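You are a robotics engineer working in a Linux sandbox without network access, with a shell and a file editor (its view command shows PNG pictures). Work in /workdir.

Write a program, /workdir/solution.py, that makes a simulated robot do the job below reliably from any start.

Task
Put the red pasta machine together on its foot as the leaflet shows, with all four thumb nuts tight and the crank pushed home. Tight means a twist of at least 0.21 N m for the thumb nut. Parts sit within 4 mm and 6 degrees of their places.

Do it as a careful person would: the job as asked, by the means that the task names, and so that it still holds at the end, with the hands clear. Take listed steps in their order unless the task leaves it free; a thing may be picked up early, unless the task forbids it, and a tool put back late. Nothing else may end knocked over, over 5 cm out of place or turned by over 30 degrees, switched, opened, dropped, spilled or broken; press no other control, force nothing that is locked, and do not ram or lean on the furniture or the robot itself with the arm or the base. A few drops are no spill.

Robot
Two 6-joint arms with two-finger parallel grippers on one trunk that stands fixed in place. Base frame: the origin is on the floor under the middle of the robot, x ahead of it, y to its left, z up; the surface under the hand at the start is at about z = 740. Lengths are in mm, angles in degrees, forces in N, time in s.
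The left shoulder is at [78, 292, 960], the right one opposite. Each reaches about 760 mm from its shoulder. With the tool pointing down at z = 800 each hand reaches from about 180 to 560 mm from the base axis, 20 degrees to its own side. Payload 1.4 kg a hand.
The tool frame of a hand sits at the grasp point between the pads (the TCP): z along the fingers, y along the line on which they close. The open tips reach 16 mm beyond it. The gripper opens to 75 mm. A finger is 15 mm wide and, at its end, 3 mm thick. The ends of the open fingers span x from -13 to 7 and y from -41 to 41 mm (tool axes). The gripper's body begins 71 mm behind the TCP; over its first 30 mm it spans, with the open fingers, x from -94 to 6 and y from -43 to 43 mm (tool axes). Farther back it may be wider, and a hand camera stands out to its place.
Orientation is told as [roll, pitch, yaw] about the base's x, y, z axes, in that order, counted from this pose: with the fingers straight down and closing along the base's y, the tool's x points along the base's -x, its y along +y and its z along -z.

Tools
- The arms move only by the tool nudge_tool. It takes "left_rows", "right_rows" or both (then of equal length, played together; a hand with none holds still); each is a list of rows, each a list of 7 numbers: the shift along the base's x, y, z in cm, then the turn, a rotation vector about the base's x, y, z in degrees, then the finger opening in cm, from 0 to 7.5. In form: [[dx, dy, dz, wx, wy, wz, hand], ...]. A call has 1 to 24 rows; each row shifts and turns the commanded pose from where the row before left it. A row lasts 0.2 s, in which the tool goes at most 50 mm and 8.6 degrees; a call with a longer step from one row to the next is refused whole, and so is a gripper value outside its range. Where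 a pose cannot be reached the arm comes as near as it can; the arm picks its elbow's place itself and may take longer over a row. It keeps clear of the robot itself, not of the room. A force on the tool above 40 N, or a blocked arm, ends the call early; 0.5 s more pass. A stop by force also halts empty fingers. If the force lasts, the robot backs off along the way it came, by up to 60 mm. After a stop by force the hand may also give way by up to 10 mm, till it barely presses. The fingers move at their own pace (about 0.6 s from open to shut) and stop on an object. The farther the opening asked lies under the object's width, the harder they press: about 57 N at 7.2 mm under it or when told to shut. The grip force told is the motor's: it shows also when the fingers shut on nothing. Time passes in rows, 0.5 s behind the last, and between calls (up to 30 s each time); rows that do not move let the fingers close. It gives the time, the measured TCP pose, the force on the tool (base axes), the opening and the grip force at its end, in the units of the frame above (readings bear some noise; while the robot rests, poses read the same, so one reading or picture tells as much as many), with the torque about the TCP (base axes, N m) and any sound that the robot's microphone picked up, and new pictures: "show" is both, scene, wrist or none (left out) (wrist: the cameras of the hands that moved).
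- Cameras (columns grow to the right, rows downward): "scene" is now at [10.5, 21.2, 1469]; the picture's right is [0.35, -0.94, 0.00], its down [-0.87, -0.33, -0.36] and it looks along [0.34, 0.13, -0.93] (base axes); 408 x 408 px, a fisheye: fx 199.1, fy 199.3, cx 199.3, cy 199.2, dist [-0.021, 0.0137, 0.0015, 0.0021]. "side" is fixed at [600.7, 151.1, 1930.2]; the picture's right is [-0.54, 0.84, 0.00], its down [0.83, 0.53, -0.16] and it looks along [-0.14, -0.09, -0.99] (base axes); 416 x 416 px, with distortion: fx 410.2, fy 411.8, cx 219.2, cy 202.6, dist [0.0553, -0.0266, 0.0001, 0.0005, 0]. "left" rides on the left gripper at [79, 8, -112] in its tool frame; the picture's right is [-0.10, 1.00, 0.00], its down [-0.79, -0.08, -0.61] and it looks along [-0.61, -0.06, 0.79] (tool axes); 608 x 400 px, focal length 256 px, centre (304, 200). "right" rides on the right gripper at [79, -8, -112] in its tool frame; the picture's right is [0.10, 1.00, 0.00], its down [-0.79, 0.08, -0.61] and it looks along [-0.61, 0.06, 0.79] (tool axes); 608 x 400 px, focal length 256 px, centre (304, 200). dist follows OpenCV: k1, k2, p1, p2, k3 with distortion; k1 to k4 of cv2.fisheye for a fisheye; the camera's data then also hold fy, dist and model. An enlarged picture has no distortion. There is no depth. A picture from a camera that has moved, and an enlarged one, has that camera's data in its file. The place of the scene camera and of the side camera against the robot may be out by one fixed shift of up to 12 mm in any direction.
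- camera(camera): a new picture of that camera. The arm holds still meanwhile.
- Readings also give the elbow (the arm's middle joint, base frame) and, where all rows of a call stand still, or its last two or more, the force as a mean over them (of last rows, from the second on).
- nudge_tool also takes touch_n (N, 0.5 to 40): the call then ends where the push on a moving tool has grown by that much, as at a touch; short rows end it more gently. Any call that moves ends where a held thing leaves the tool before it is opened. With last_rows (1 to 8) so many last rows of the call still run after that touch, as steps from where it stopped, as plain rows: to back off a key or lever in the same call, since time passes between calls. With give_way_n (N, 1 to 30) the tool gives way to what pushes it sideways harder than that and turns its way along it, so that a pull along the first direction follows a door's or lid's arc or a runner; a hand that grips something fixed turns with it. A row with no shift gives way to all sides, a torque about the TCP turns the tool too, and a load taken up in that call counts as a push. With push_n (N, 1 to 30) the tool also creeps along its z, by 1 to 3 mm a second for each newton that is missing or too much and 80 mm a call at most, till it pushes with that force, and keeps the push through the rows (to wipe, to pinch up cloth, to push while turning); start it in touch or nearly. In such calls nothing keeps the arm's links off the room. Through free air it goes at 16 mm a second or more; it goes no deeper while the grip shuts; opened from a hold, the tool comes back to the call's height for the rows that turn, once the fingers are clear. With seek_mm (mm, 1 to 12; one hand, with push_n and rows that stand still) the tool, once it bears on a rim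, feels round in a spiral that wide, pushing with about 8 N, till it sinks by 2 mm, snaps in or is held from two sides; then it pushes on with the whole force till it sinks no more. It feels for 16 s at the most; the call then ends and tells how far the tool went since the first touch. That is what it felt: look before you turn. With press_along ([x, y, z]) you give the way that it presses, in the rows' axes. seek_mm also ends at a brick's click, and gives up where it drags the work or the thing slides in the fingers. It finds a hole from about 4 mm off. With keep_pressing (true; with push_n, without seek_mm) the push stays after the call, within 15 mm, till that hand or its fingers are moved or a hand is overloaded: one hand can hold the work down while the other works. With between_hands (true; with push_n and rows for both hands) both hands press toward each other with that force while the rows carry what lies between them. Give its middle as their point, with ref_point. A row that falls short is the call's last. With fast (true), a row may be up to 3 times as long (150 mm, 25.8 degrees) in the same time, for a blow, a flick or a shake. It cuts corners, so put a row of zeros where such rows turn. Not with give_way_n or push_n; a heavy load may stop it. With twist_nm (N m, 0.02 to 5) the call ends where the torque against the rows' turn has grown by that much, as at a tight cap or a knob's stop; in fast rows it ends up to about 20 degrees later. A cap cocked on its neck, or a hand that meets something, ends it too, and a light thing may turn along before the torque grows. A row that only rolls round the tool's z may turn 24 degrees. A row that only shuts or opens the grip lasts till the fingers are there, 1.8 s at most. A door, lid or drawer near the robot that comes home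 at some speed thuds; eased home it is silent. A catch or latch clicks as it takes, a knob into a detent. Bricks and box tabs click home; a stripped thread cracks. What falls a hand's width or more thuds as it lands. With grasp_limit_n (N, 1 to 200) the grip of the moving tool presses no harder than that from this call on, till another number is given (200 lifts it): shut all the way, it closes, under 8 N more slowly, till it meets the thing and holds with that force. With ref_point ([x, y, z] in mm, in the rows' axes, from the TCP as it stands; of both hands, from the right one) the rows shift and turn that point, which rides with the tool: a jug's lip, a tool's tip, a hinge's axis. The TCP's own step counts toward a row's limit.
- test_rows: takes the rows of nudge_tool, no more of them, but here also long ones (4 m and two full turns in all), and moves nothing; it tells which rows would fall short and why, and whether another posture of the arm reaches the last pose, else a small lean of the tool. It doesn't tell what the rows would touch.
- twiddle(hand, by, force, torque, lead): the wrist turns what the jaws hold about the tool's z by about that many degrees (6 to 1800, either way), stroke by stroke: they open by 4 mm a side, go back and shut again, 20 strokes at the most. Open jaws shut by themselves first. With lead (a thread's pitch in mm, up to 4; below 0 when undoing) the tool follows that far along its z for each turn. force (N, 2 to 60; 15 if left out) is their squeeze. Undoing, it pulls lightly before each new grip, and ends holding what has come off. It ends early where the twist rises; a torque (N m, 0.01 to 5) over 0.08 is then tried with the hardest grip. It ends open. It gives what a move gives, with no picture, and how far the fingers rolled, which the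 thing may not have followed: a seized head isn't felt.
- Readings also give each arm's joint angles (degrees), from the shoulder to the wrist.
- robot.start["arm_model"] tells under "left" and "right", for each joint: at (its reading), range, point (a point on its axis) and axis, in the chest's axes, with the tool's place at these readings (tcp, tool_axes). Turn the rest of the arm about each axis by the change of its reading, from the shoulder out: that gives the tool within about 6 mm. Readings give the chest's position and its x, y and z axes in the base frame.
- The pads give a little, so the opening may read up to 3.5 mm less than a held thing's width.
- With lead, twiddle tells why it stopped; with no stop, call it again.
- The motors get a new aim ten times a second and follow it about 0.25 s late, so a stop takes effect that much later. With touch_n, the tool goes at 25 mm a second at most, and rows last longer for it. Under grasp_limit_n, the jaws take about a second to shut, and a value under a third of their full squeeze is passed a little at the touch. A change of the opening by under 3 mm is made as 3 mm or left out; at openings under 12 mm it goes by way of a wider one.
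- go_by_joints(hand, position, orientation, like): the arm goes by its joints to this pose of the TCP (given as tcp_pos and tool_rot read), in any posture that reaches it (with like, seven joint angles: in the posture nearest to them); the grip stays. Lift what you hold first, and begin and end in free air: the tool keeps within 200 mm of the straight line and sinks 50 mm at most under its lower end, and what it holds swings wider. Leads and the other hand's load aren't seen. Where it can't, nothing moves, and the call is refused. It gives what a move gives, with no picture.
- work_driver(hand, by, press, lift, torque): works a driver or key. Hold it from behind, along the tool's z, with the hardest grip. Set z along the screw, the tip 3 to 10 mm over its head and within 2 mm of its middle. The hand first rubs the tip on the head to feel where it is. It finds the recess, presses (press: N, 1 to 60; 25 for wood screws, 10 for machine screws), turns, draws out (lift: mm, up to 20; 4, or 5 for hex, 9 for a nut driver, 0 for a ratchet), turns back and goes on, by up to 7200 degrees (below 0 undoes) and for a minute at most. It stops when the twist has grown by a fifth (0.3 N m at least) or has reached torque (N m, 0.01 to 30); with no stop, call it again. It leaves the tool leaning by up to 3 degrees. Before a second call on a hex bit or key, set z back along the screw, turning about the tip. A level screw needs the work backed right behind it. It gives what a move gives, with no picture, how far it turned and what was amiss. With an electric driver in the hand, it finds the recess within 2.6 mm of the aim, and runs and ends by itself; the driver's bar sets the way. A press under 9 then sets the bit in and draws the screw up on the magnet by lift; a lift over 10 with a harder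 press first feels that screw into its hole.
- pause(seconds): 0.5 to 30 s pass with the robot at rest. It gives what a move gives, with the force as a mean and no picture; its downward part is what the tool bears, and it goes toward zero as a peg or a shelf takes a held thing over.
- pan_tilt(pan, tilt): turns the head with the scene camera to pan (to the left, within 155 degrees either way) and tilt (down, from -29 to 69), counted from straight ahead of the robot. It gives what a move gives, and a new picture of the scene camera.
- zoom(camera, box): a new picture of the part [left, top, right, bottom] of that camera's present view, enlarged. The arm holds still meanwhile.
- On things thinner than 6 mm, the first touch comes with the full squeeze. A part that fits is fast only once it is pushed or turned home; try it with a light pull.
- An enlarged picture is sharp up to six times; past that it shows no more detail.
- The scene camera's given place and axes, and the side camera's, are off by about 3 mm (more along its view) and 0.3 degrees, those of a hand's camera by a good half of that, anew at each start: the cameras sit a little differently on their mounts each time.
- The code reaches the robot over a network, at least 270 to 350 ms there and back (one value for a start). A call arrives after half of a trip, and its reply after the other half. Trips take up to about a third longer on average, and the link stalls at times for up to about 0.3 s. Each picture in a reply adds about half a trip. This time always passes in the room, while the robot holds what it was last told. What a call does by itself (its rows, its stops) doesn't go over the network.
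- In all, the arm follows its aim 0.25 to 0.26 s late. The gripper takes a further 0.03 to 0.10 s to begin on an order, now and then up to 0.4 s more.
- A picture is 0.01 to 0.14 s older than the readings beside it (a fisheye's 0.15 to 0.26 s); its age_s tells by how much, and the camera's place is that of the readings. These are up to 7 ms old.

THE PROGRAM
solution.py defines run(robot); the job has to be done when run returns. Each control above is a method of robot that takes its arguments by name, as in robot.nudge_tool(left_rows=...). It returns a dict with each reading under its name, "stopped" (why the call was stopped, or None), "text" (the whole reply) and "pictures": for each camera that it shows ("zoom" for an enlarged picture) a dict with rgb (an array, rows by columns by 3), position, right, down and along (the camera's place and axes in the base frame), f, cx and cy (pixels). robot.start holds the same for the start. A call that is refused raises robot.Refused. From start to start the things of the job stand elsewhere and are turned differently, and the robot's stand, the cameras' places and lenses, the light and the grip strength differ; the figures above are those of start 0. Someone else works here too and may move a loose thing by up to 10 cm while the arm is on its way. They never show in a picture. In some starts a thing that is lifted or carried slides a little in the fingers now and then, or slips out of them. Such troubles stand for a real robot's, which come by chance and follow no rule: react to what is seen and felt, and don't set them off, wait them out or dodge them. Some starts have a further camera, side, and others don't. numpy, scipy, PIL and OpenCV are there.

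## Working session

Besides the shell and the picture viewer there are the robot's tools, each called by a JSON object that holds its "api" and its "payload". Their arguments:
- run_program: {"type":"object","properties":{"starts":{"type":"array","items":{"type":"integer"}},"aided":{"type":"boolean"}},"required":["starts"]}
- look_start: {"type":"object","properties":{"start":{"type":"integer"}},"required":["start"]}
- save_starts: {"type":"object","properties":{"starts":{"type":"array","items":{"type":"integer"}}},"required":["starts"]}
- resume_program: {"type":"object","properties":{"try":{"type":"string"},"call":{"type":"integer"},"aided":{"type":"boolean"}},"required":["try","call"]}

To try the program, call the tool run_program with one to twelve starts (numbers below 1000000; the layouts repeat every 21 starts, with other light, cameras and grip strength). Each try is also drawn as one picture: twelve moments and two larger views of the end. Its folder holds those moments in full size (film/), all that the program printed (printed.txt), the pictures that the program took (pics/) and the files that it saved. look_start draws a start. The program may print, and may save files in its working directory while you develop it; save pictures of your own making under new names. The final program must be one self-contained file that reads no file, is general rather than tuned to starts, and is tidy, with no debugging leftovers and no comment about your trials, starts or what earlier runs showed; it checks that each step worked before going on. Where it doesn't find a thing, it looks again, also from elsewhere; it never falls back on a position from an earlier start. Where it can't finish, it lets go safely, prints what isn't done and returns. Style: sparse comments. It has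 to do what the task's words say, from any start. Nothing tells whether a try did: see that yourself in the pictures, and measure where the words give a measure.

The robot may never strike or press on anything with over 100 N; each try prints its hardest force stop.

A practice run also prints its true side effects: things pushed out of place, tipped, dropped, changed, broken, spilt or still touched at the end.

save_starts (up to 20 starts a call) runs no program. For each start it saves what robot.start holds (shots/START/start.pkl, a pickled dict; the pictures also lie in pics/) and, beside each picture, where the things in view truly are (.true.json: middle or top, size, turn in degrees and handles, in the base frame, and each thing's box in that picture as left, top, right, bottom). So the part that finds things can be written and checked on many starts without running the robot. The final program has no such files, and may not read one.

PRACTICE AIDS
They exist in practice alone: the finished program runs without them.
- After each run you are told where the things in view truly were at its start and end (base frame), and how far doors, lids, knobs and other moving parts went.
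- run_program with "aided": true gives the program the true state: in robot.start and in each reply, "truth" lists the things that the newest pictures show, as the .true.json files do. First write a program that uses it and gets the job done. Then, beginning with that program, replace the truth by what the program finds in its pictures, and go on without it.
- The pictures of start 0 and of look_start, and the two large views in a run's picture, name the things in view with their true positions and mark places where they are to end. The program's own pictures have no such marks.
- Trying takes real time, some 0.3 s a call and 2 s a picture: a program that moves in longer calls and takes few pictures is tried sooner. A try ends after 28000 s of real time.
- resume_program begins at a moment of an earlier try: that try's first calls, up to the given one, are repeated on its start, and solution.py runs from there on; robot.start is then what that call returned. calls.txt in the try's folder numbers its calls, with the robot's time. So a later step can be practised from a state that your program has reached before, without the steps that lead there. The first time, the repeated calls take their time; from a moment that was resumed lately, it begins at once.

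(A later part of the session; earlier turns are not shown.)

{"api": "run_program", "payload": {"starts": [84,85,86,103]}}

```text
start 84: the program ran to its end; ended at 3196 s after 1527 calls; force stops 0; side effects: none; picture: runs/036_start84/film.png
truly, at the start (base frame, mm): dial side frame middle [530.0, 374.0, 771.0], turned 106.0 degrees; crank side frame middle [599.0, -124.0, 771.0], turned -90.0 degrees; dough chute middle [318.0, 35.0, 758.0], turned 91.0 degrees; scraper middle [477.0, -108.0, 755.0], turned 89.0 degrees; steel roller middle [350.0, -161.0, 760.0], turned -91.0 degrees; yoke middle [501.0, 477.0, 760.0], turned 2.0 degrees; scraper middle [628.0, -379.0, 747.0], turned -163.0 degrees; steel roller middle [403.0, -162.0, 760.0], turned -91.0 degrees; yoke middle [295.0, 255.0, 760.0], turned -1.0 degrees; brass bearing middle [573.0, 527.0, 755.0], turned -40.0 degrees; brass bearing middle [434.0, 491.0, 755.0], turned -103.0 degrees; brass bearing middle [325.0, 382.0, 755.0], turned 50.0 degrees; brass bearing middle [508.0, 282.0, 755.0], turned -43.0 degrees; hopper middle [387.0, 239.0, 758.0], turned -110.0 degrees; crank middle [406.0, -336.0, 750.0], turned -108.0 degrees; thumb nut middle [632.0, 75.0, 748.0], turned -105.0 degrees
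truly, at the end (base frame, mm): dial side frame middle [514.0, 194.0, 819.0], turned -90.0 degrees; crank side frame middle [514.0, 7.0, 819.0], turned -90.0 degrees; dough chute middle [515.0, 99.0, 806.0], turned -90.0 degrees; scraper middle [528.0, 100.0, 835.0], turned 90.0 degrees; steel roller middle [527.0, 101.0, 856.0], turned -90.0 degrees; yoke middle [514.0, 13.0, 870.0], turned -91.0 degrees; scraper middle [501.0, 100.0, 835.0], turned -90.0 degrees; steel roller middle [500.0, 100.0, 856.0], turned -90.0 degrees; yoke middle [515.0, 187.0, 870.0], turned 90.0 degrees; brass bearing middle [527.0, 14.0, 855.0], turned -90.0 degrees; brass bearing middle [501.0, 13.0, 855.0], turned -90.0 degrees; brass bearing middle [500.0, 188.0, 855.0], turned 90.0 degrees; brass bearing middle [527.0, 188.0, 855.0], turned -90.0 degrees; hopper middle [515.0, 100.0, 892.0], turned -90.0 degrees; crank middle [514.0, -31.0, 787.0], turned -89.0 degrees; thumb nut middle [558.0, 13.0, 890.0], turned -153.0 degrees
Setback at the nut: the nut does not go on
Setback at the nut: the nut is gone
Setback at the nut: the nut is gone
The pasta machine is put together.

start 85: the program ran to its end; ended at 2534 s after 1110 calls; force stops 0; side effects: none; picture: runs/036_start85/film.png
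truly, at the start (base frame, mm): dial side frame middle [535.0, 146.0, 771.0], turned 53.0 degrees; crank side frame middle [673.0, -126.0, 771.0], turned 91.0 degrees; dough chute middle [353.0, 65.0, 758.0], turned -5.0 degrees; scraper middle [420.0, -238.0, 755.0], turned -97.0 degrees; steel roller middle [300.0, -356.0, 758.0], turned 89.0 degrees; yoke middle [529.0, 265.0, 760.0], turned 98.0 degrees; scraper middle [490.0, -287.0, 753.0], turned -62.0 degrees; steel roller middle [373.0, -232.0, 760.0], turned -97.0 degrees; yoke middle [552.0, 345.0, 760.0], turned -66.0 degrees; brass bearing middle [375.0, 414.0, 755.0], turned -71.0 degrees; brass bearing middle [530.0, 468.0, 755.0], turned -51.0 degrees; brass bearing middle [315.0, 162.0, 755.0], turned -176.0 degrees; brass bearing middle [470.0, 420.0, 755.0], turned -119.0 degrees; hopper middle [373.0, 273.0, 758.0], turned -87.0 degrees; crank middle [431.0, -453.0, 750.0], turned -95.0 degrees; thumb nut middle [542.0, -163.0, 748.0], turned 79.0 degrees
truly, at the end (base frame, mm): dial side frame middle [514.0, 93.0, 819.0], turned -90.0 degrees; crank side frame middle [514.0, -93.0, 819.0], turned -89.0 degrees; dough chute middle [516.0, 1.0, 806.0], turned -90.0 degrees; scraper middle [501.0, 1.0, 835.0], turned -90.0 degrees; steel roller middle [528.0, 1.0, 856.0], turned -90.0 degrees; yoke middle [514.0, -88.0, 870.0], turned -90.0 degrees; scraper middle [528.0, -1.0, 835.0], turned 90.0 degrees; steel roller middle [501.0, 1.0, 856.0], turned -90.0 degrees; yoke middle [514.0, 87.0, 870.0], turned -89.0 degrees; brass bearing middle [527.0, 87.0, 855.0], turned -90.0 degrees; brass bearing middle [501.0, -87.0, 855.0], turned -90.0 degrees; brass bearing middle [528.0, -88.0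, 855.0], turned 90.0 degrees; brass bearing middle [501.0, 87.0, 855.0], turned -90.0 degrees; hopper middle [514.0, 0.0, 892.0], turned -90.0 degrees; crank middle [514.0, -131.0, 787.0], turned -90.0 degrees; thumb nut middle [558.0, 87.0, 890.0], turned 174.0 degrees
Setback at the dial frame: stopped in row 7 (left hand): the held thing left the tool; the commanded pose is now the measured one
Setback at the crank frame: out of reach
Setback at the chute: out of reach
Setback at the roller: the roller does not sit right
The pasta machine is put together.

start 86: the program ran to its end; ended at 2367 s after 1030 calls; force stops 1, the hardest at 40 N; side effects: none; picture: runs/036_start86/film.png
truly, at the start (base frame, mm): dial side frame middle [504.0, 65.0, 771.0], turned -137.0 degrees; crank side frame middle [683.0, -541.0, 771.0], turned 62.0 degrees; dough chute middle [369.0, -78.0, 758.0], turned -103.0 degrees; scraper middle [736.0, -225.0, 747.0], turned -144.0 degrees; steel roller middle [318.0, -445.0, 760.0], turned -74.0 degrees; yoke middle [566.0, 344.0, 760.0], turned 61.0 degrees; scraper middle [476.0, -209.0, 747.0], turned -180.0 degrees; steel roller middle [388.0, -350.0, 760.0], turned -90.0 degrees; yoke middle [402.0, 430.0, 760.0], turned -86.0 degrees; brass bearing middle [594.0, 95.0, 755.0], turned 95.0 degrees; brass bearing middle [442.0, 263.0, 755.0], turned -93.0 degrees; brass bearing middle [571.0, 278.0, 755.0], turned -98.0 degrees; brass bearing middle [417.0, 42.0, 755.0], turned -128.0 degrees; hopper middle [328.0, 132.0, 758.0], turned 77.0 degrees; crank middle [515.0, -572.0, 750.0], turned -56.0 degrees; thumb nut middle [593.0, -395.0, 748.0], turned 173.0 degrees
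truly, at the end (base frame, mm): dial side frame middle [514.0, -8.0, 819.0], turned -90.0 degrees; crank side frame middle [514.0, -192.0, 819.0], turned -90.0 degrees; dough chute middle [515.0, -101.0, 806.0], turned -90.0 degrees; scraper middle [528.0, -100.0, 835.0], turned -90.0 degrees; steel roller middle [500.0, -99.0, 856.0], turned 90.0 degrees; yoke middle [514.0, -188.0, 870.0], turned -90.0 degrees; scraper middle [501.0, -100.0, 835.0], turned -90.0 degrees; steel roller middle [528.0, -99.0, 856.0], turned 90.0 degrees; yoke middle [514.0, -14.0, 870.0], turned -90.0 degrees; brass bearing middle [501.0, -14.0, 855.0], turned 90.0 degrees; brass bearing middle [501.0, -186.0, 855.0], turned -90.0 degrees; brass bearing middle [527.0, -13.0, 855.0], turned -90.0 degrees; brass bearing middle [528.0, -187.0, 855.0], turned -90.0 degrees; hopper middle [514.0, -100.0, 892.0], turned 90.0 degrees; crank middle [516.0, -230.0, 787.0], turned -90.0 degrees; thumb nut middle [558.0, -187.0, 890.0], turned -168.0 degrees
Setback at the crank frame: stopped in row 7 (right hand): the held thing left the tool; the commanded pose is now the measured one
Setback at the scraper: stopped in row 4 (right hand): the force on the tool passed its limit at 40 N (the readings are from after the stop); the commanded pose is now the measured one
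Setback at the nut: stopped in row 12 (right hand): the held thing left the tool; the commanded pose is now the measured one
The pasta machine is put together.

start 103: the program ran to its end; ended at 2426 s after 1178 calls; force stops 0; side effects: none; picture: runs/036_start103/film.png
truly, at the start (base frame, mm): dial side frame middle [373.0, 163.0, 771.0], turned 99.0 degrees; crank side frame middle [577.0, -412.0, 771.0], turned 161.0 degrees; dough chute middle [356.0, 46.0, 758.0], turned -178.0 degrees; scraper middle [675.0, -238.0, 747.0], turned 24.0 degrees; steel roller middle [321.0, -322.0, 760.0], turned -88.0 degrees; yoke middle [544.0, 190.0, 760.0], turned -102.0 degrees; scraper middle [457.0, -318.0, 755.0], turned -88.0 degrees; steel roller middle [373.0, -320.0, 760.0], turned -88.0 degrees; yoke middle [513.0, 318.0, 760.0], turned -101.0 degrees; brass bearing middle [474.0, 92.0, 755.0], turned 86.0 degrees; brass bearing middle [563.0, 432.0, 755.0], turned -150.0 degrees; brass bearing middle [481.0, 256.0, 755.0], turned -137.0 degrees; brass bearing middle [463.0, 365.0, 755.0], turned 77.0 degrees; hopper middle [343.0, 305.0, 758.0], turned 85.0 degrees; crank middle [421.0, -533.0, 750.0], turned -86.0 degrees; thumb nut middle [342.0, -460.0, 748.0], turned -96.0 degrees
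truly, at the end (base frame, mm): dial side frame middle [514.0, -8.0, 819.0], turned -90.0 degrees; crank side frame middle [514.0, -193.0, 819.0], turned -90.0 degrees; dough chute middle [515.0, -100.0, 806.0], turned -90.0 degrees; scraper middle [501.0, -100.0, 835.0], turned 90.0 degrees; steel roller middle [500.0, -99.0, 856.0], turned 90.0 degrees; yoke middle [514.0, -14.0, 870.0], turned -90.0 degrees; scraper middle [528.0, -100.0, 835.0], turned -90.0 degrees; steel roller middle [527.0, -100.0, 856.0], turned 90.0 degrees; yoke middle [514.0, -188.0, 870.0], turned 90.0 degrees; brass bearing middle [527.0, -188.0, 855.0], turned 90.0 degrees; brass bearing middle [500.0, -14.0, 855.0], turned 90.0 degrees; brass bearing middle [500.0, -187.0, 855.0], turned -90.0 degrees; brass bearing middle [527.0, -14.0, 855.0], turned 90.0 degrees; hopper middle [343.0, 305.0, 758.0], turned 85.0 degrees; crank middle [421.0, -533.0, 750.0], turned -86.0 degrees; thumb nut middle [558.0, -187.0, 890.0], turned -18.0 degrees
Setback at the nut: the nut does not go on
Setback at the nut: stopped in row 10 (right hand): the held thing left the tool; the commanded pose is now the measured one
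Setback at the nut: stopped in row 12 (right hand): the held thing left the tool; the commanded pose is now the measured one
Setback at the nut: out of reach
Setback at the nut: out of reach
Setback at the nut: out of reach
Setback at the nut: out of reach
Setback at the nut: out of reach
Setback at the nut: out of reach
Setback at the nut: out of reach
Setback at the nut: out of reach
Setback at the nut: out of reach
Setback at the nut: out of reach
Setback at the nut: out of reach
Setback at the nut: out of reach
Setback at the nut: out of reach
Setback at the nut: out of reach
Setback at the nut: out of reach
Setback at the nut: out of reach
Setback at the nut: out of reach
Setback at the nut: out of reach
Setback at the nut: out of reach
Setback at the nut: out of reach
Stopped: out of reach
Not done: nut, hopper, crank
```

```bash
cd /workdir; cmp solution.py sol_035.py && echo same; wc solution.py; ls runs | tail -8; ls runs/036_start103; tail -40 runs/036_start103/printed.txt; nproc; uptime
```

```text
same
  2816  19409 154844 solution.py
034_start80
034_start81
034_start82
034_start83
036_start103
036_start84
036_start85
036_start86
calls.txt
film
film.png
pics
printed.txt
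solution.py
Setback at the nut: the nut does not go on
Setback at the nut: stopped in row 10 (right hand): the held thing left the tool; the commanded pose is now the measured one
Setback at the nut: stopped in row 12 (right hand): the held thing left the tool; the commanded pose is now the measured one
Setback at the nut: out of reach
Setback at the nut: out of reach
Setback at the nut: out of reach
Setback at the nut: out of reach
Setback at the nut: out of reach
Setback at the nut: out of reach
Setback at the nut: out of reach
Setback at the nut: out of reach
Setback at the nut: out of reach
Setback at the nut: out of reach
Setback at the nut: out of reach
Setback at the nut: out of reach
Setback at the nut: out of reach
Setback at the nut: out of reach
Setback at the nut: out of reach
Setback at the nut: out of reach
Setback at the nut: out of reach
Setback at the nut: out of reach
Setback at the nut: out of reach
Setback at the nut: out of reach
Stopped: out of reach
Not done: nut, hopper, crank
2
 23:00:54 up 22:12,  0 users,  load average: 0.18, 0.12, 0.04
```

```bash
cd /workdir; wc -l runs/036_start103/calls.txt; tail -90 runs/036_start103/calls.txt | cut -c1-220
```

```text
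1178 runs/036_start103/calls.txt
1089 2232.9 s zoom
1090 2240.8 s nudge_tool
1091 2242.1 s nudge_tool
1092 2249.2 s nudge_tool
1093 2250.5 s nudge_tool
1094 2255.2 s nudge_tool
1095 2256.4 s nudge_tool
1096 2258.9 s nudge_tool
1097 2260.1 s go_by_joints
1098 2265.7 s nudge_tool
1099 2267.4 s nudge_tool
1100 2267.8 s zoom
1101 2270.3 s nudge_tool
1102 2270.7 s zoom
1103 2273.3 s nudge_tool
1104 2278.6 s nudge_tool
1105 2279.9 s nudge_tool
1106 2282.4 s nudge_tool
1107 2283.6 s go_by_joints
1108 2289.4 s nudge_tool
1109 2292.3 s nudge_tool
1110 2292.7 s zoom
1111 2295.2 s nudge_tool
1112 2295.6 s zoom
1113 2303.7 s nudge_tool
1114 2304.9 s nudge_tool
1115 2306.2 s nudge_tool
1116 2307.6 s nudge_tool
1117 2309.1 s nudge_tool
1118 2310.6 s nudge_tool
1119 2312.1 s nudge_tool
1120 2313.5 s nudge_tool
1121 2315.1 s nudge_tool
1122 2316.6 s nudge_tool
1123 2318.0 s nudge_tool
1124 2319.5 s nudge_tool
1125 2321.0 s nudge_tool
1126 2322.4 s nudge_tool
1127 2325.5 s nudge_tool
1128 2325.8 s zoom
1129 2328.2 s nudge_tool
1130 2329.6 s nudge_tool
1131 2331.1 s nudge_tool
1132 2332.3 s nudge_tool
1133 2333.6 s nudge_tool
1134 2336.1 s nudge_tool
1135 2337.9 s go_by_joints
1136 2343.5 s nudge_tool
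1137 2343.8 s zoom
1138 2346.0 s nudge_tool
1139 2346.3 s zoom
1140 2348.3 s nudge_tool
1141 2349.9 s nudge_tool
1142 2351.6 s nudge_tool
1143 2357.3 s nudge_tool
1144 2359.2 s nudge_tool
1145 2361.7 s nudge_tool
1146 2362.0 s zoom
1147 2367.5 s nudge_tool
1148 2368.0 s zoom
1149 2370.6 s nudge_tool
1150 2370.9 s zoom
1151 2373.0 s nudge_tool
1152 2374.7 s nudge_tool
1153 2376.4 s nudge_tool
1154 2378.2 s nudge_tool
1155 2380.4 s nudge_tool
1156 2380.8 s zoom
1157 2386.8 s nudge_tool
1158 2389.8 s nudge_tool
1159 2390.2 s zoom
1160 2392.3 s nudge_tool
1161 2392.7 s zoom
1162 2393.3 s zoom
1163 2395.2 s nudge_tool
1164 2397.0 s nudge_tool
1165 2398.6 s nudge_tool
1166 2399.0 s zoom
1167 2400.9 s nudge_tool
1168 2401.2 s zoom
1169 2403.2 s nudge_tool
1170 2404.9 s nudge_tool
1171 2405.2 s zoom
1172 2410.8 s nudge_tool
1173 2412.1 s nudge_tool
1174 2414.7 s nudge_tool
1175 2418.2 s go_by_joints
1176 2422.5 s nudge_tool
1177 2424.4 s nudge_tool
1178 2426.2 s nudge_tool
```

View /workdir/runs/036_start103/film.png

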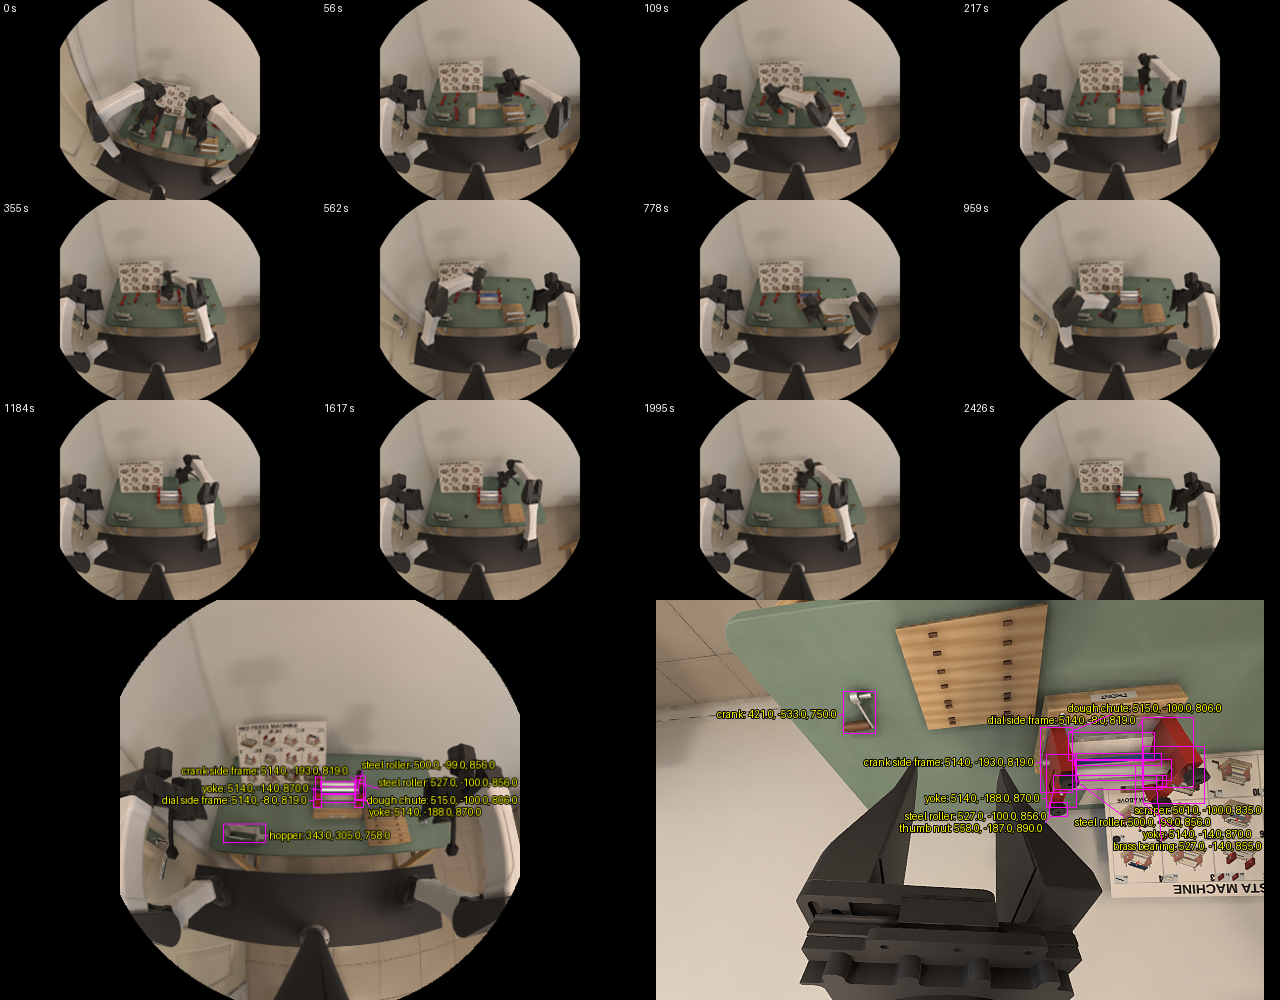

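```bash
cd /workdir; ls src; grep -n "out of reach" -n solution.py; grep -n "^class \|    def " solution.py | sed -n 1,400p | awk -F: '{printf "%s:%s; ", $1, $2}' | sed 's/    def //g' | cut -c1-9000
```

```text
a_math.py
b_shapes.py
c_parts.py
d_arm.py
e_view.py
f_bench.py
g_plan.py
h_eyes.py
i_hands.py
j_job.py
355:    """Joint angles for one tool pose or an array of them; nan out of reach."""
391:    """How many degrees the nearest joint has left; negative out of reach."""
532:            if 'out of reach' in reply['text']:
535:                raise Trouble('out of reach')
663:            raise Trouble('out of reach')
1458:        """Postures for tool poses, and how awkward they are there and a way off; inf out of reach."""
1633:        """The next move for a part: to its goal or, where that is out of reach or awkward, to a better place."""
2142:            raise Trouble('out of reach')
2285:            raise Trouble('out of reach')
2391:            raise Trouble('out of reach')
110:class Piece; 113:__init__(self, points, material); 123:distance(self, points); 158:class Shape; 161:__init__(self, pieces, lines=(), step=2.5); 184:distance(self, points); 187:cast(self, origin, rays); 302:class Thing; 303:__init__(self, kind, place); 308:become(self, kind, place); 311:body(self); 314:shunned(self, arm, grips); 319:middle(self); 409:class Trouble(Exception); 413:class Slipped(Trouble); 417:class Arm; 425:__init__(self, robot, name); 439:read_tool(self, reply); 443:links(self, q=None, error=None); 448:tool(self, q=None); 451:camera(self, q=None, error=None); 455:joints(self, tool); 458:jacobian(self, point, q=None); 462:note_joints(self, q); 471:carry(self); 475:sensitivity(self, place_of, point); 480:doubt(self, point); 485:learn(self, place_of, seen, point, information,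 floor=(0.3, 0.1)); 498:band(self, q); 504:rest_aim(self, q, wrench=None, point=(0, 0, 0)); 513:send(self, aims, openings=None, **options); 537:take(self, reply, command); 544:crept(self, picture); 552:reset_command(self); 564:leads(self, path, least); 575:follow(self, path, opening=None, free=True); 587:stride(self, legs, lead=0.0, **options); 597:pressing(self, path, wrenches, point); 604:press(self, path, wrenches, point); 608:pulse(self, step, free=True); 617:sinking(self, depth, point); 621:dip(self, depth, point, push); 628:correction(self, goal, point, weights, later=()); 642:trim(self, goal, point, weights, pulses=3); 649:sweep(self, a, b, stride=40.0); 656:line(self, goal, stride=15.0); 666:rise(self, height); 675:grip(self, opening, force=200); 678:gripper(self, tool=None, width=None); 733:class Fit; 734:__init__(self, motion, centre, information, quality, count); 739:class View; 742:__init__(self, picture, place); 750:eye(self); 753:pixels(self, points); 757:rays(self, pixels); 760:ground(self, pixels, z=TABLE_Z); 764:inside(self, pixels, margin=3); 767:scale(self, point); 770:open_to(self, points, screens); 777:shows(self, body, screens, share=0.25); 781:edges(self, bodies, screens=()); 796:steps_near(self, pixels, normals, reach); 809:measure(self, bodies, screens, pivot, reach); 818:fit(self, bodies, covariance, screens=(), start=np.eye(4), reaches=(12, 7, 4, 4), partner=None); 840:colour_fit(self, body, screens); 855:classify(self); 875:paint(self, canvas, body, value=None, k=1.0, shift=0.0); 891:hide(self, bodies); 898:match(self, shape, places, reach); 950:class Sighting; 951:__init__(self, view, kind, place, fit); 959:class Bench; 962:__init__(self); 966:foot(self); 969:bodies(self, but=()); 972:missing(self); 977:on_table(self, points, margin=0.0); 981:floor(self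, points); 988:rested(self, shape, turn, at, rock=False); 999:near_rack(self, shape, place); 1002:slid(self, view, shape, place, shift, rise=0.001); 1009:sight(self, view, kind, place, screens, sway=0.0); 1029:settle(self, view, kind, place, screens, doubt); 1037:refind(self, view, thing, screens, doubt); 1052:in_machine(self, thing); 1055:search(self, view, kind, turns, pixel, reach, screens, sway=0.0, tries=3); 1068:turns(self, kind, rest); 1073:prepare(self, view, screens); 1086:discover(self, view, screens=(), sway=0.0, fallen=False); 1120:room_for(self, sighting); 1127:find_fixture(self, view, kind, near, reach, yaws); 1139:find_table(self, view); 1150:survey(self, view); 1165:tell_frames_apart(self, view, frames, screens); 1234:signed(*values); 1237:around(point, axis, width, cost, step=15, rough=False); 1267:class Grasps; 1270:__init__(self, kind); 1288:slanted(self, shape, reached); 1307:scooped(self); 1343:class Target; 1346:__init__(self, place, cost=0.0, entry=30.0, way=UP, seat=None, turned=False, onward=None); 1350:gate(self); 1353:adopt(self, thing); 1359:class Move; 1362:__init__(self, arm, grasps, index, gap, target, cost); 1389:class Planner; 1390:__init__(self, bench, arms); 1393:grasps(self, kind); 1398:clearance(self, centres, radii, but=(), cap=ROOMY, table=True); 1417:arm_clearance(self, arm, q, widths, but=(), cap=ROOMY, load=None); 1426:route(self, arm, goal, opening); 1457:strain(self, arm, tools, away, elbow=30, least=2.5); 1466:unseen(self, thing, point, tools); 1470:picks(self, arm, thing, place, grasps, among); 1492:drops(self, arm, thing, grips, widths, costs, targets, limit=np.inf, leeway=0.0, enough=1); 1518:best_target(self, arm, targets, leeway=2.0); 1525:pickable(self, thing, grasps, place); 1536:hardship(self, thing, place); 1543:best_move(self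, thing, grasps, options, targets, most=2000); 1555:spots(self, thing, rests, count=140); 1569:finishing_costs(self, thing, goals, spots); 1584:waystations(self, thing, goals); 1598:stroke(self, nut); 1618:pushing_grip(self, crank, seat); 1632:plan(self, thing, goals, aside=False); 1649:within_reach(self, tools, most_tilt); 1654:handover(self, giver, taker); 1675:drag(self, thing); 1699:pushes(self, thing, way, at, arms, like=None); 1788:dipped(turn, corner, at); 1830:class Eyes; 1833:__init__(self, robot, bench, arms); 1837:overview(self); 1847:survey(self); 1853:look(self, arm, points=None, margin=12.0); 1869:machine(self, but=None); 1872:loose(self, arm, also=None); 1875:anchor(self, arm, view, but=None); 1898:glance(self, point); 1911:gauge_fingers(self, arm, view); 1919:level(self, arm, view, thing, fit); 1930:spot(self, arm, thing, doubt, trusting=True, again=True); 1963:spot_held(self, view, thing, screens, doubt); 1971:weigh(self, views, thing, start, covariance, screens, first=10); 1980:gauge_load(self, arm, view, slip=1.0, head=None); 1992:    rated(start, reach); 2019:fix(self, arm, thing, least=0.5); 2039:find_fallen(self, arm, thing, place); 2047:check_seat(self, arm, thing, seat); 2056:gauge_stud(self, arm, seat); 2064:gauge_nut(self, arm, nut, seat); 2076:gauge_crank(self, arm, crank, seat); 2089:find_missing(self, view, screens, sway=0.0); 2096:review(self, view); 2107:look_round(self, arm); 2115:look_over(self); 2133:class Hands; 2136:__init__(self, arms, bench, eyes, planner); 2140:travel(self, arm, goal, opening=None); 2158:gauge(self, arm); 2173:unlearn(self); 2178:pick(self, thing, move); 2215:pinch(self, arm, thing, move, opening); 2235:scoop(self, arm, tool); 2255:hand_over(self, giver); 2265:drag(self, thing, push); 2292:let_go(self, arm, opening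, height=HOVER); 2303:release_opening(self, arm); 2312:holding(self, arm, place); 2315:set_down(self, arm, target); 2333:put_back(self, arm); 2348:watch(self, arm, target, margin); 2357:aim(self, arm, target, gate); 2371:depth(self, arm, target); 2375:stir(self, arm, target, depth, push, sways, oval=(1, 1), plumb=False); 2388:force_through(self, arm, places, wrenches); 2394:sink(self, arm, target); 2413:approaches(self, arm, target); 2425:lead_in(self, arm, gate, first, stages); 2436:insert(self, arm, target); 2466:peck(self, arm, target); 2478:start_nut(self, arm, target); 2513:twists(self, arm, nut, path); 2520:tighten(self, arm, nut, path, idle, firm); 2534:screw_down(self, nut, seat); 2575:swing_down(self, arm, seat); 2587:push_home(self, crank, seat); 2618:class Lost(Trouble); 2621:__init__(self, thing); 2632:class Job; 2633:__init__(self, robot); 2639:begin(self); 2646:seat(self, slot); 2649:shift(self, thing, dearest=70); 2664:clear_back(self); 2673:fetch(self, things); 2682:carry(self, thing, move, goals, aside=False); 2699:mount(self, kind, seat); 2725:step(self, slot); 2741:search(self); 2755:empty_hands(self, trouble=None); 2768:recover(self, trouble); 2775:work(self); 2798:finish(self); 
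```

```bash
cd /workdir; sed -n 2133,2177p solution.py; sed -n 2478,2574p solution.py; sed -n 2618,2816p solution.py
```

```text
class Hands:
    """Fetches parts, carries them and sets them down or in."""

    def __init__(self, arms, bench, eyes, planner):
        self.arms, self.bench, self.eyes, self.planner = arms, bench, eyes, planner
        self.gauged, self.crank_drift = {}, 0.0

    def travel(self, arm, goal, opening=None):
        if slack(goal) < 0:
            raise Trouble('out of reach')
        for other in self.arms:
            if other is not arm and not other.parked and not other.held:
                arm.parked = True
                self.travel(other, PARK)
        if arm.adrift or arm.calls > 12 and not arm.held:
            arm.reset_command()
        opening = arm.opening if opening is None else opening
        path = [arm.q]
        for corner in self.planner.route(arm, goal, opening):
            path += arm.sweep(path[-1], corner, 30 if arm.held else 42)
            path[-1:] = [(path[-2] + 3 * corner) / 4, corner]
        arm.follow(path[1:], opening)
        arm.parked = goal is PARK or goal is ALOFT
        arm.pulse_leads = {way: lead / 2 for way, lead in arm.pulse_leads.items()}

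    def gauge(self, arm):
        """Learns an arm's errors from pictures of its fingers and of the foot."""
        if arm in self.gauged:
            return
        s, middle, good = arm.side, self.bench.foot.place[:3, 3], 0
        for k, (at, lean, yaw) in enumerate((((-115, 120, 192), 10, 10), ((-85, 90, 182), 25, -70), ((-65, 60, 192), 30, 60))):
            tool = pose(rz(-35 * s) @ ry(-lean) @ rz(yaw * s) @ DOWN, middle + np.array(at) * (1, s, 1))
            self.travel(arm, arm.joints(tool), 75)
            if k == 0:
                self.eyes.gauge_fingers(arm, self.eyes.look(arm, apply(arm.tool(), [(0, -42, 16), (0, 42, 16), (0, 0, -30)]), 8))
            good += self.eyes.anchor(arm, self.eyes.look(arm))
        if good < 2:
            raise Trouble(f'the {arm.name} hand does not see the foot')
        self.gauged[arm] = arm.error, arm.error_cov

    def unlearn(self):
        """A part that sits askew misleads the cameras, so after repeated trouble the first gauging is trusted again."""
        for arm, gauging in self.gauged.items():
            arm.error, arm.error_cov = gauging

    def start_nut(self, arm, target):
        """Sets the nut on its stud and gives it a first turn.

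        The camera tells distance poorly, so each try goes to where the stud is likeliest to be after the misses.
        The tip has entered when the nut stands clearly low, or well below where it stood after a miss."""
        arm.follow(arm.line(self.holding(arm, shifted(target.gate(), 10 * UP)), 6))
        target.place = self.eyes.gauge_stud(arm, target.place)
        sight = unit((target.place - arm.camera())[:3, 3] * (1, 1, 0))
        grid = np.mgrid[-4:3:0.25, -2:2:0.25].reshape(2, -1).T
        spots, odds = grid @ [sight, np.cross(UP, sight)], np.exp(-norm((grid + (0.6, 0.1)) / (1.5, 0.6), axis=1) ** 2 / 2)
        entered = 7.15
        for _ in range(16):
            likeliest = max(spots, key=lambda spot: odds @ np.exp(-norm(spots - spot, axis=1) ** 2))
            self.aim(arm, target, shifted(target.gate(), likeliest))
            height = self.peck(arm, target)
            if height < entered:
                break
            entered = np.clip(height - 2.3, entered, 8.3)
            missed = np.exp(-norm((spots - (arm.held.place - target.place)[:3, 3])[:, :2], axis=1) ** 2)
            odds *= 1 - (0.8 if height > 8.3 else 0.55) * missed
            for _ in range(4):
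                if self.depth(arm, target) < 12:
                    arm.pulse(arm.sinking(self.depth(arm, target) - 15, arm.in_hand[:3, 3]))
        else:
            raise Trouble('the nut does not go on')
        target.adopt(arm.held)
        start = shifted(target.place, (self.depth(arm, target) - 2) * UP)
        places = np.array([start @ pose(rz(-a)) for a in range(8, 180, 8)])
        q, cost = self.planner.strain(arm, self.holding(arm, places), 20 * UP, 36, 6)
        free = np.isfinite(cost)
        free[free] = self.planner.arm_clearance(arm, q[free], [arm.width + 14], [arm.held], 6) > -1
        count = int(np.cumprod(free).sum())
        if count:
            self.force_through(arm, places[:count], [np.r_[-1.8 * UP, 0, 0, 0]] * count)

    def twists(self, arm, nut, path):
        """Makes a stroke in short steps, and yields the twist about the nut's axis after each."""
        aims = [arm.rest_aim(q) + way * arm.band(q) for q, way in zip(path, arm.leads(path, arm.LEAST_STEP))]
        for i in range(2, min(len(path), 23), 2):
            arm.send([aims[i - 1], aims[i], aims[i]])
            yield arm.torque[2] + np.cross((arm.tool() - nut.place)[:3, 3], arm.force)[2] / 1000

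    def tighten(self, arm, nut, path, idle, firm):
        """A stroke with the hardest grip; counts on the steps in a row in which the nut withstands the twist."""
        try:
            for twist, friction in zip(self.twists(arm, nut, path), idle):
                firm = (firm + 1) * (twist - friction > TWIST)
                if firm > 1:
                    break
        except Slipped:
            firm += 1
        arm.grip(NUT_OPENING, LIGHT_GRIP)
        if arm.adrift:
            arm.reset_command()
        return firm

    def screw_down(self, nut, seat):
        """Runs a nut down its stud with a light grip, then with the hardest till it is tight.

        The joints' friction shows in the twist, so a stroke with open fingers is made first to tell it."""
        nut.place = shifted(seat, (nut.place - seat)[2, 3] * UP)
        arm, tools = self.planner.stroke(nut)
        self.travel(arm, arm.joints(shifted(tools[0], 24 * way_out(tools[0]))), NUT_OPENING)
        self.eyes.anchor(arm, self.eyes.look(arm), nut)
        arm.follow(arm.line(tools[0], 8))
        tools, turns = inv(nut.place) @ tools, (len(tools) - 1) / 60
        lead, idle, firm, seen = np.zeros(6), [], 0, True
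        try:
            for count in range(int(18 / turns)):
                if count % 3 == 0 or idle or not seen:
                    seen = self.eyes.gauge_nut(arm, nut, seat)
                    goal = nut.place @ tools[0]
                    arm.trim(goal, apply(goal, PINCH), np.kron(np.eye(2), goal[:3, :3].T) / np.c_[[2, 3, 2, 4, 5, 20]], 2)
                height, path = (nut.place - seat)[2, 3], arm.joints(nut.place @ tools)
                legs = []
                if idle or not seen:
                    arm.grip(0)
                    if abs(arm.width - 26) > 4:
                        nut.failures.append((arm, tools[0]))
                        raise Trouble('missed the nut') if seen or len(nut.failures) < 3 else Lost(nut)
                if idle:
                    firm = self.tighten(arm, nut, path, idle, firm)
                    if firm > 1 and height < 2:
                        return
                elif height < 0.4 or count * turns > 12:
                    arm.grip(NUT_OPENING)
                    idle = list(self.twists(arm, nut, path))
                else:
                    legs = [(paced(path), 0)]
                last = len(path) - 1 if legs else np.argmin(norm(path - arm.q, axis=1))
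                arm.stride(legs + [(paced(path[last::-1]), NUT_OPENING)], lead, grasp_limit_n=LIGHT_GRIP)
                lead = np.clip(lead + 0.6 * (path[0] - arm.q), -2, 2)
                nut.place = shifted(nut.place, -min(NUT_ADVANCE * turns, height) * UP)
            raise Trouble('the nut does not get tight')
        finally:
            self.let_go(arm, NUT_OPENING, 30)

class Lost(Trouble):
    """A part is not where it was."""

    def __init__(self, thing):
        super().__init__(f'the {thing.kind} is gone')
        self.thing = thing


# ---------------------------------------------------------------- the job

# Where a hand looks round from, and how it is turned there.
LOOKOUTS = [((520, 270, 910), -55), ((330, 170, 1010), -45), ((400, 300, 1000), 10)]


class Job:
    def __init__(self, robot):
        self.bench, self.arms = Bench(), [Arm(robot, name) for name in SIDES]
        self.eyes, self.planner = Eyes(robot, self.bench, self.arms), Planner(self.bench, self.arms)
        self.hands = Hands(self.arms, self.bench, self.eyes, self.planner)
        self.to_do, self.placed, self.unfound = [slot for step in STEPS for slot in step], None, []

    def begin(self):
        for arm in self.arms:
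            lifted = np.r_[0.7 * arm.q[0], PARK[1:]]
            arm.follow(arm.sweep(arm.q, lifted) + arm.sweep(lifted, ALOFT))
            arm.parked = True
        self.eyes.survey()

    def seat(self, slot):
        return self.bench.foot.place @ pose(rz(slot[2]), slot[1])

    def shift(self, thing, dearest=70):
        """One go at bringing a part to a handier place; tells whether there was a way."""
        goals = goals_for(thing.kind, self.seat(next(slot for slot in self.to_do if slot[0] == thing.kind)))
        move = self.planner.plan(thing, goals, True)
        if move and move.cost < dearest:
            self.carry(thing, move, goals, True)
            return True
        if thing.kind == 'scraper' and np.isfinite(dearest):
            return False
        cost, push = self.planner.drag(thing)
        if cost < dearest:
            thing.moves += 1
            self.hands.drag(thing, push)
        return cost < dearest

    def clear_back(self):
        """Fetches a part that the machine would hide from the hands; tells whether there was one."""
        for thing in self.bench.things:
            x, y, _ = apply(inv(self.bench.foot.place), thing.middle())
            if x > 50 and abs(y) < 170 and thing.kind not in FRAMES and thing.moves < 12:
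                if np.isinf(self.planner.hardship(thing, thing.place)) and self.fetch([thing]):
                    return True
        return False

    def fetch(self, things):
        """One go at bringing one of these parts within reach, if need be by moving its neighbours away."""
        loose = [t for t in self.bench.things if not t.fitted and not self.bench.in_machine(t)]
        things = [t for t in things if t in loose]
        gaps = {other: min(t.shape.distance(apply(inv(t.place) @ other.place, other.shape.at)).min() for t in things)
                for other in loose if things and other not in things and not other.moves}
        neighbours = sorted((other for other in gaps if gaps[other] < 125), key=gaps.get)
        return any(self.shift(t) for t in things + neighbours) or any(self.shift(t, np.inf) for t in things)

    def carry(self, thing, move, goals, aside=False):
        """Picks a part up; gives the goal that it can be taken to, or sets it down."""
        arm = move.arm
        thing.failures.append((arm, move.tool))
        self.hands.pick(thing, move)
        targets = goals if move.target.final else [move.target]
        if thing.kind == 'scraper' and move.width > 4:
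            arm, targets = self.hands.hand_over(arm), [] if aside else goals
        target = self.planner.best_target(arm, targets)
        target = target or self.planner.best_target(arm, self.planner.waystations(thing, goals))
        if not target:
            return self.hands.put_back(arm)
        if target.final:
            return target
        self.hands.set_down(arm, target)
        thing.failures.pop()

    def mount(self, kind, seat):
        """One go at bringing a part of this kind to its seat or nearer to it."""
        goals, things = goals_for(kind, seat), [t for t in self.bench.things if t.kind == kind and not t.fitted]
        for thing, goal in itertools.product(filter(self.bench.in_machine, things), goals):
            if misfit(thing, goal.seat) < 1:
                thing.place, thing.fitted, self.placed = shifted(goal.seat, 6 * UP * (kind == 'nut')), True, thing
                return
        plans = [plan for plan in ((self.planner.plan(t, goals), t) for t in things) if plan[0]]
        if not plans:
            if self.fetch(things):
                return
            raise Trouble(f'no {kind} can be reached')
        move, thing = min(plans, key=lambda plan: plan[0].cost + 6 * (not plan[0].target.final))
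        target = self.carry(thing, move, goals)
        if not target:
            return
        arm = next(arm for arm in self.arms if arm.held)
        self.hands.insert(arm, target)
        thing.fitted, thing.fittings, thing.failures, self.placed = True, thing.fittings + 1, [], thing
        if kind == 'crank':
            self.hands.swing_down(arm, seat)
        self.hands.let_go(arm, self.hands.release_opening(arm))
        if kind not in ('nut', 'crank') and not self.eyes.check_seat(arm, thing, target.seat):
            self.placed = None
            raise Trouble(f'the {kind} does not sit right')

    def step(self, slot):
        """One go at a step of the leaflet; tells whether it is done."""
        kind, seat = slot[0], self.seat(slot)
        if not any(t.fitted for t in self.bench.things) and self.clear_back():
            return False
        if not self.placed:
            self.mount(kind, seat)
        if not self.placed:
            return False
        if kind == 'nut':
            self.hands.screw_down(self.placed, seat)
        if kind == 'crank':
            self.hands.push_home(self.placed, seat)
        self.placed = None
        return True

    def search(self):
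        """Looks for the missing parts from the head, then through the hands' cameras."""
        for arm in self.arms:
            if np.abs(arm.q - ALOFT).max() > 12:
                self.hands.travel(arm, ALOFT)
        self.eyes.look_over()
        for arm, (at, yaw) in itertools.product(self.arms, LOOKOUTS):
            if self.bench.missing():
                self.hands.travel(arm, arm.joints(pose(rz(yaw * arm.side) @ ry(-15) @ DOWN, np.multiply(at, (1, arm.side, 1)))))
                self.eyes.look_round(arm)
        self.unfound = self.bench.missing()
        if self.unfound:
            self.bench.phantoms = []

    def empty_hands(self, trouble=None):
        for arm in self.arms:
            thing = arm.held
            if thing and thing.fitted:
                self.hands.let_go(arm, arm.width + 16)
            elif thing and (isinstance(trouble, Slipped) or arm.width < 1):
                place = thing.place
                self.hands.let_go(arm, max(arm.opening, 30))
                if not self.eyes.find_fallen(arm, thing, place):
                    self.bench.things.remove(thing)
            elif thing:
                self.hands.put_back(arm)

    def recover(self, trouble):
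        if isinstance(trouble, Lost):
            self.bench.things.remove(trouble.thing)
            self.bench.phantoms += [trouble.thing] * trouble.thing.unproven
            self.placed = None
        self.empty_hands(trouble)

    def work(self):
        trouble, setbacks = None, 0
        while self.to_do and setbacks < 30:
            try:
                if trouble:
                    if setbacks > 2.5 and not self.placed:
                        self.hands.unlearn()
                    self.recover(trouble)
                for arm in self.arms:
                    self.hands.gauge(arm)
                trouble, puzzled, kind = None, trouble and setbacks > 3 and not self.placed, self.to_do[0][0]
                at_hand = self.placed or any(t.kind == kind and not t.fitted for t in self.bench.things)
                if self.bench.missing() != self.unfound or not at_hand or puzzled:
                    self.search()
                setbacks += 0.5
                if self.step(self.to_do[0]):
                    self.to_do, setbacks = self.to_do[1:], 0
            except Exception as error:
                trouble, setbacks = error, setbacks + 1
                print(f'Setback at the {self.to_do[0][0]}: {error}')
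        if self.to_do:
            raise trouble or Trouble(f'no headway with the {self.to_do[0][0]}')

    def finish(self):
        """Leaves the hands empty and clear."""
        for arm in self.arms:
            for action in (self.empty_hands, lambda: self.hands.travel(arm, PARK)):
                try:
                    action()
                except Exception as error:
                    print(f'The {arm.name} hand could not be cleared: {error}')


def run(robot):
    job = Job(robot)
    try:
        job.begin()
        job.work()
    except Exception as error:
        print(f'Stopped: {error}')
    job.finish()
    print('Not done: ' + ', '.join(kind for kind, _, _ in job.to_do) if job.to_do else 'The pasta machine is put together.')
```

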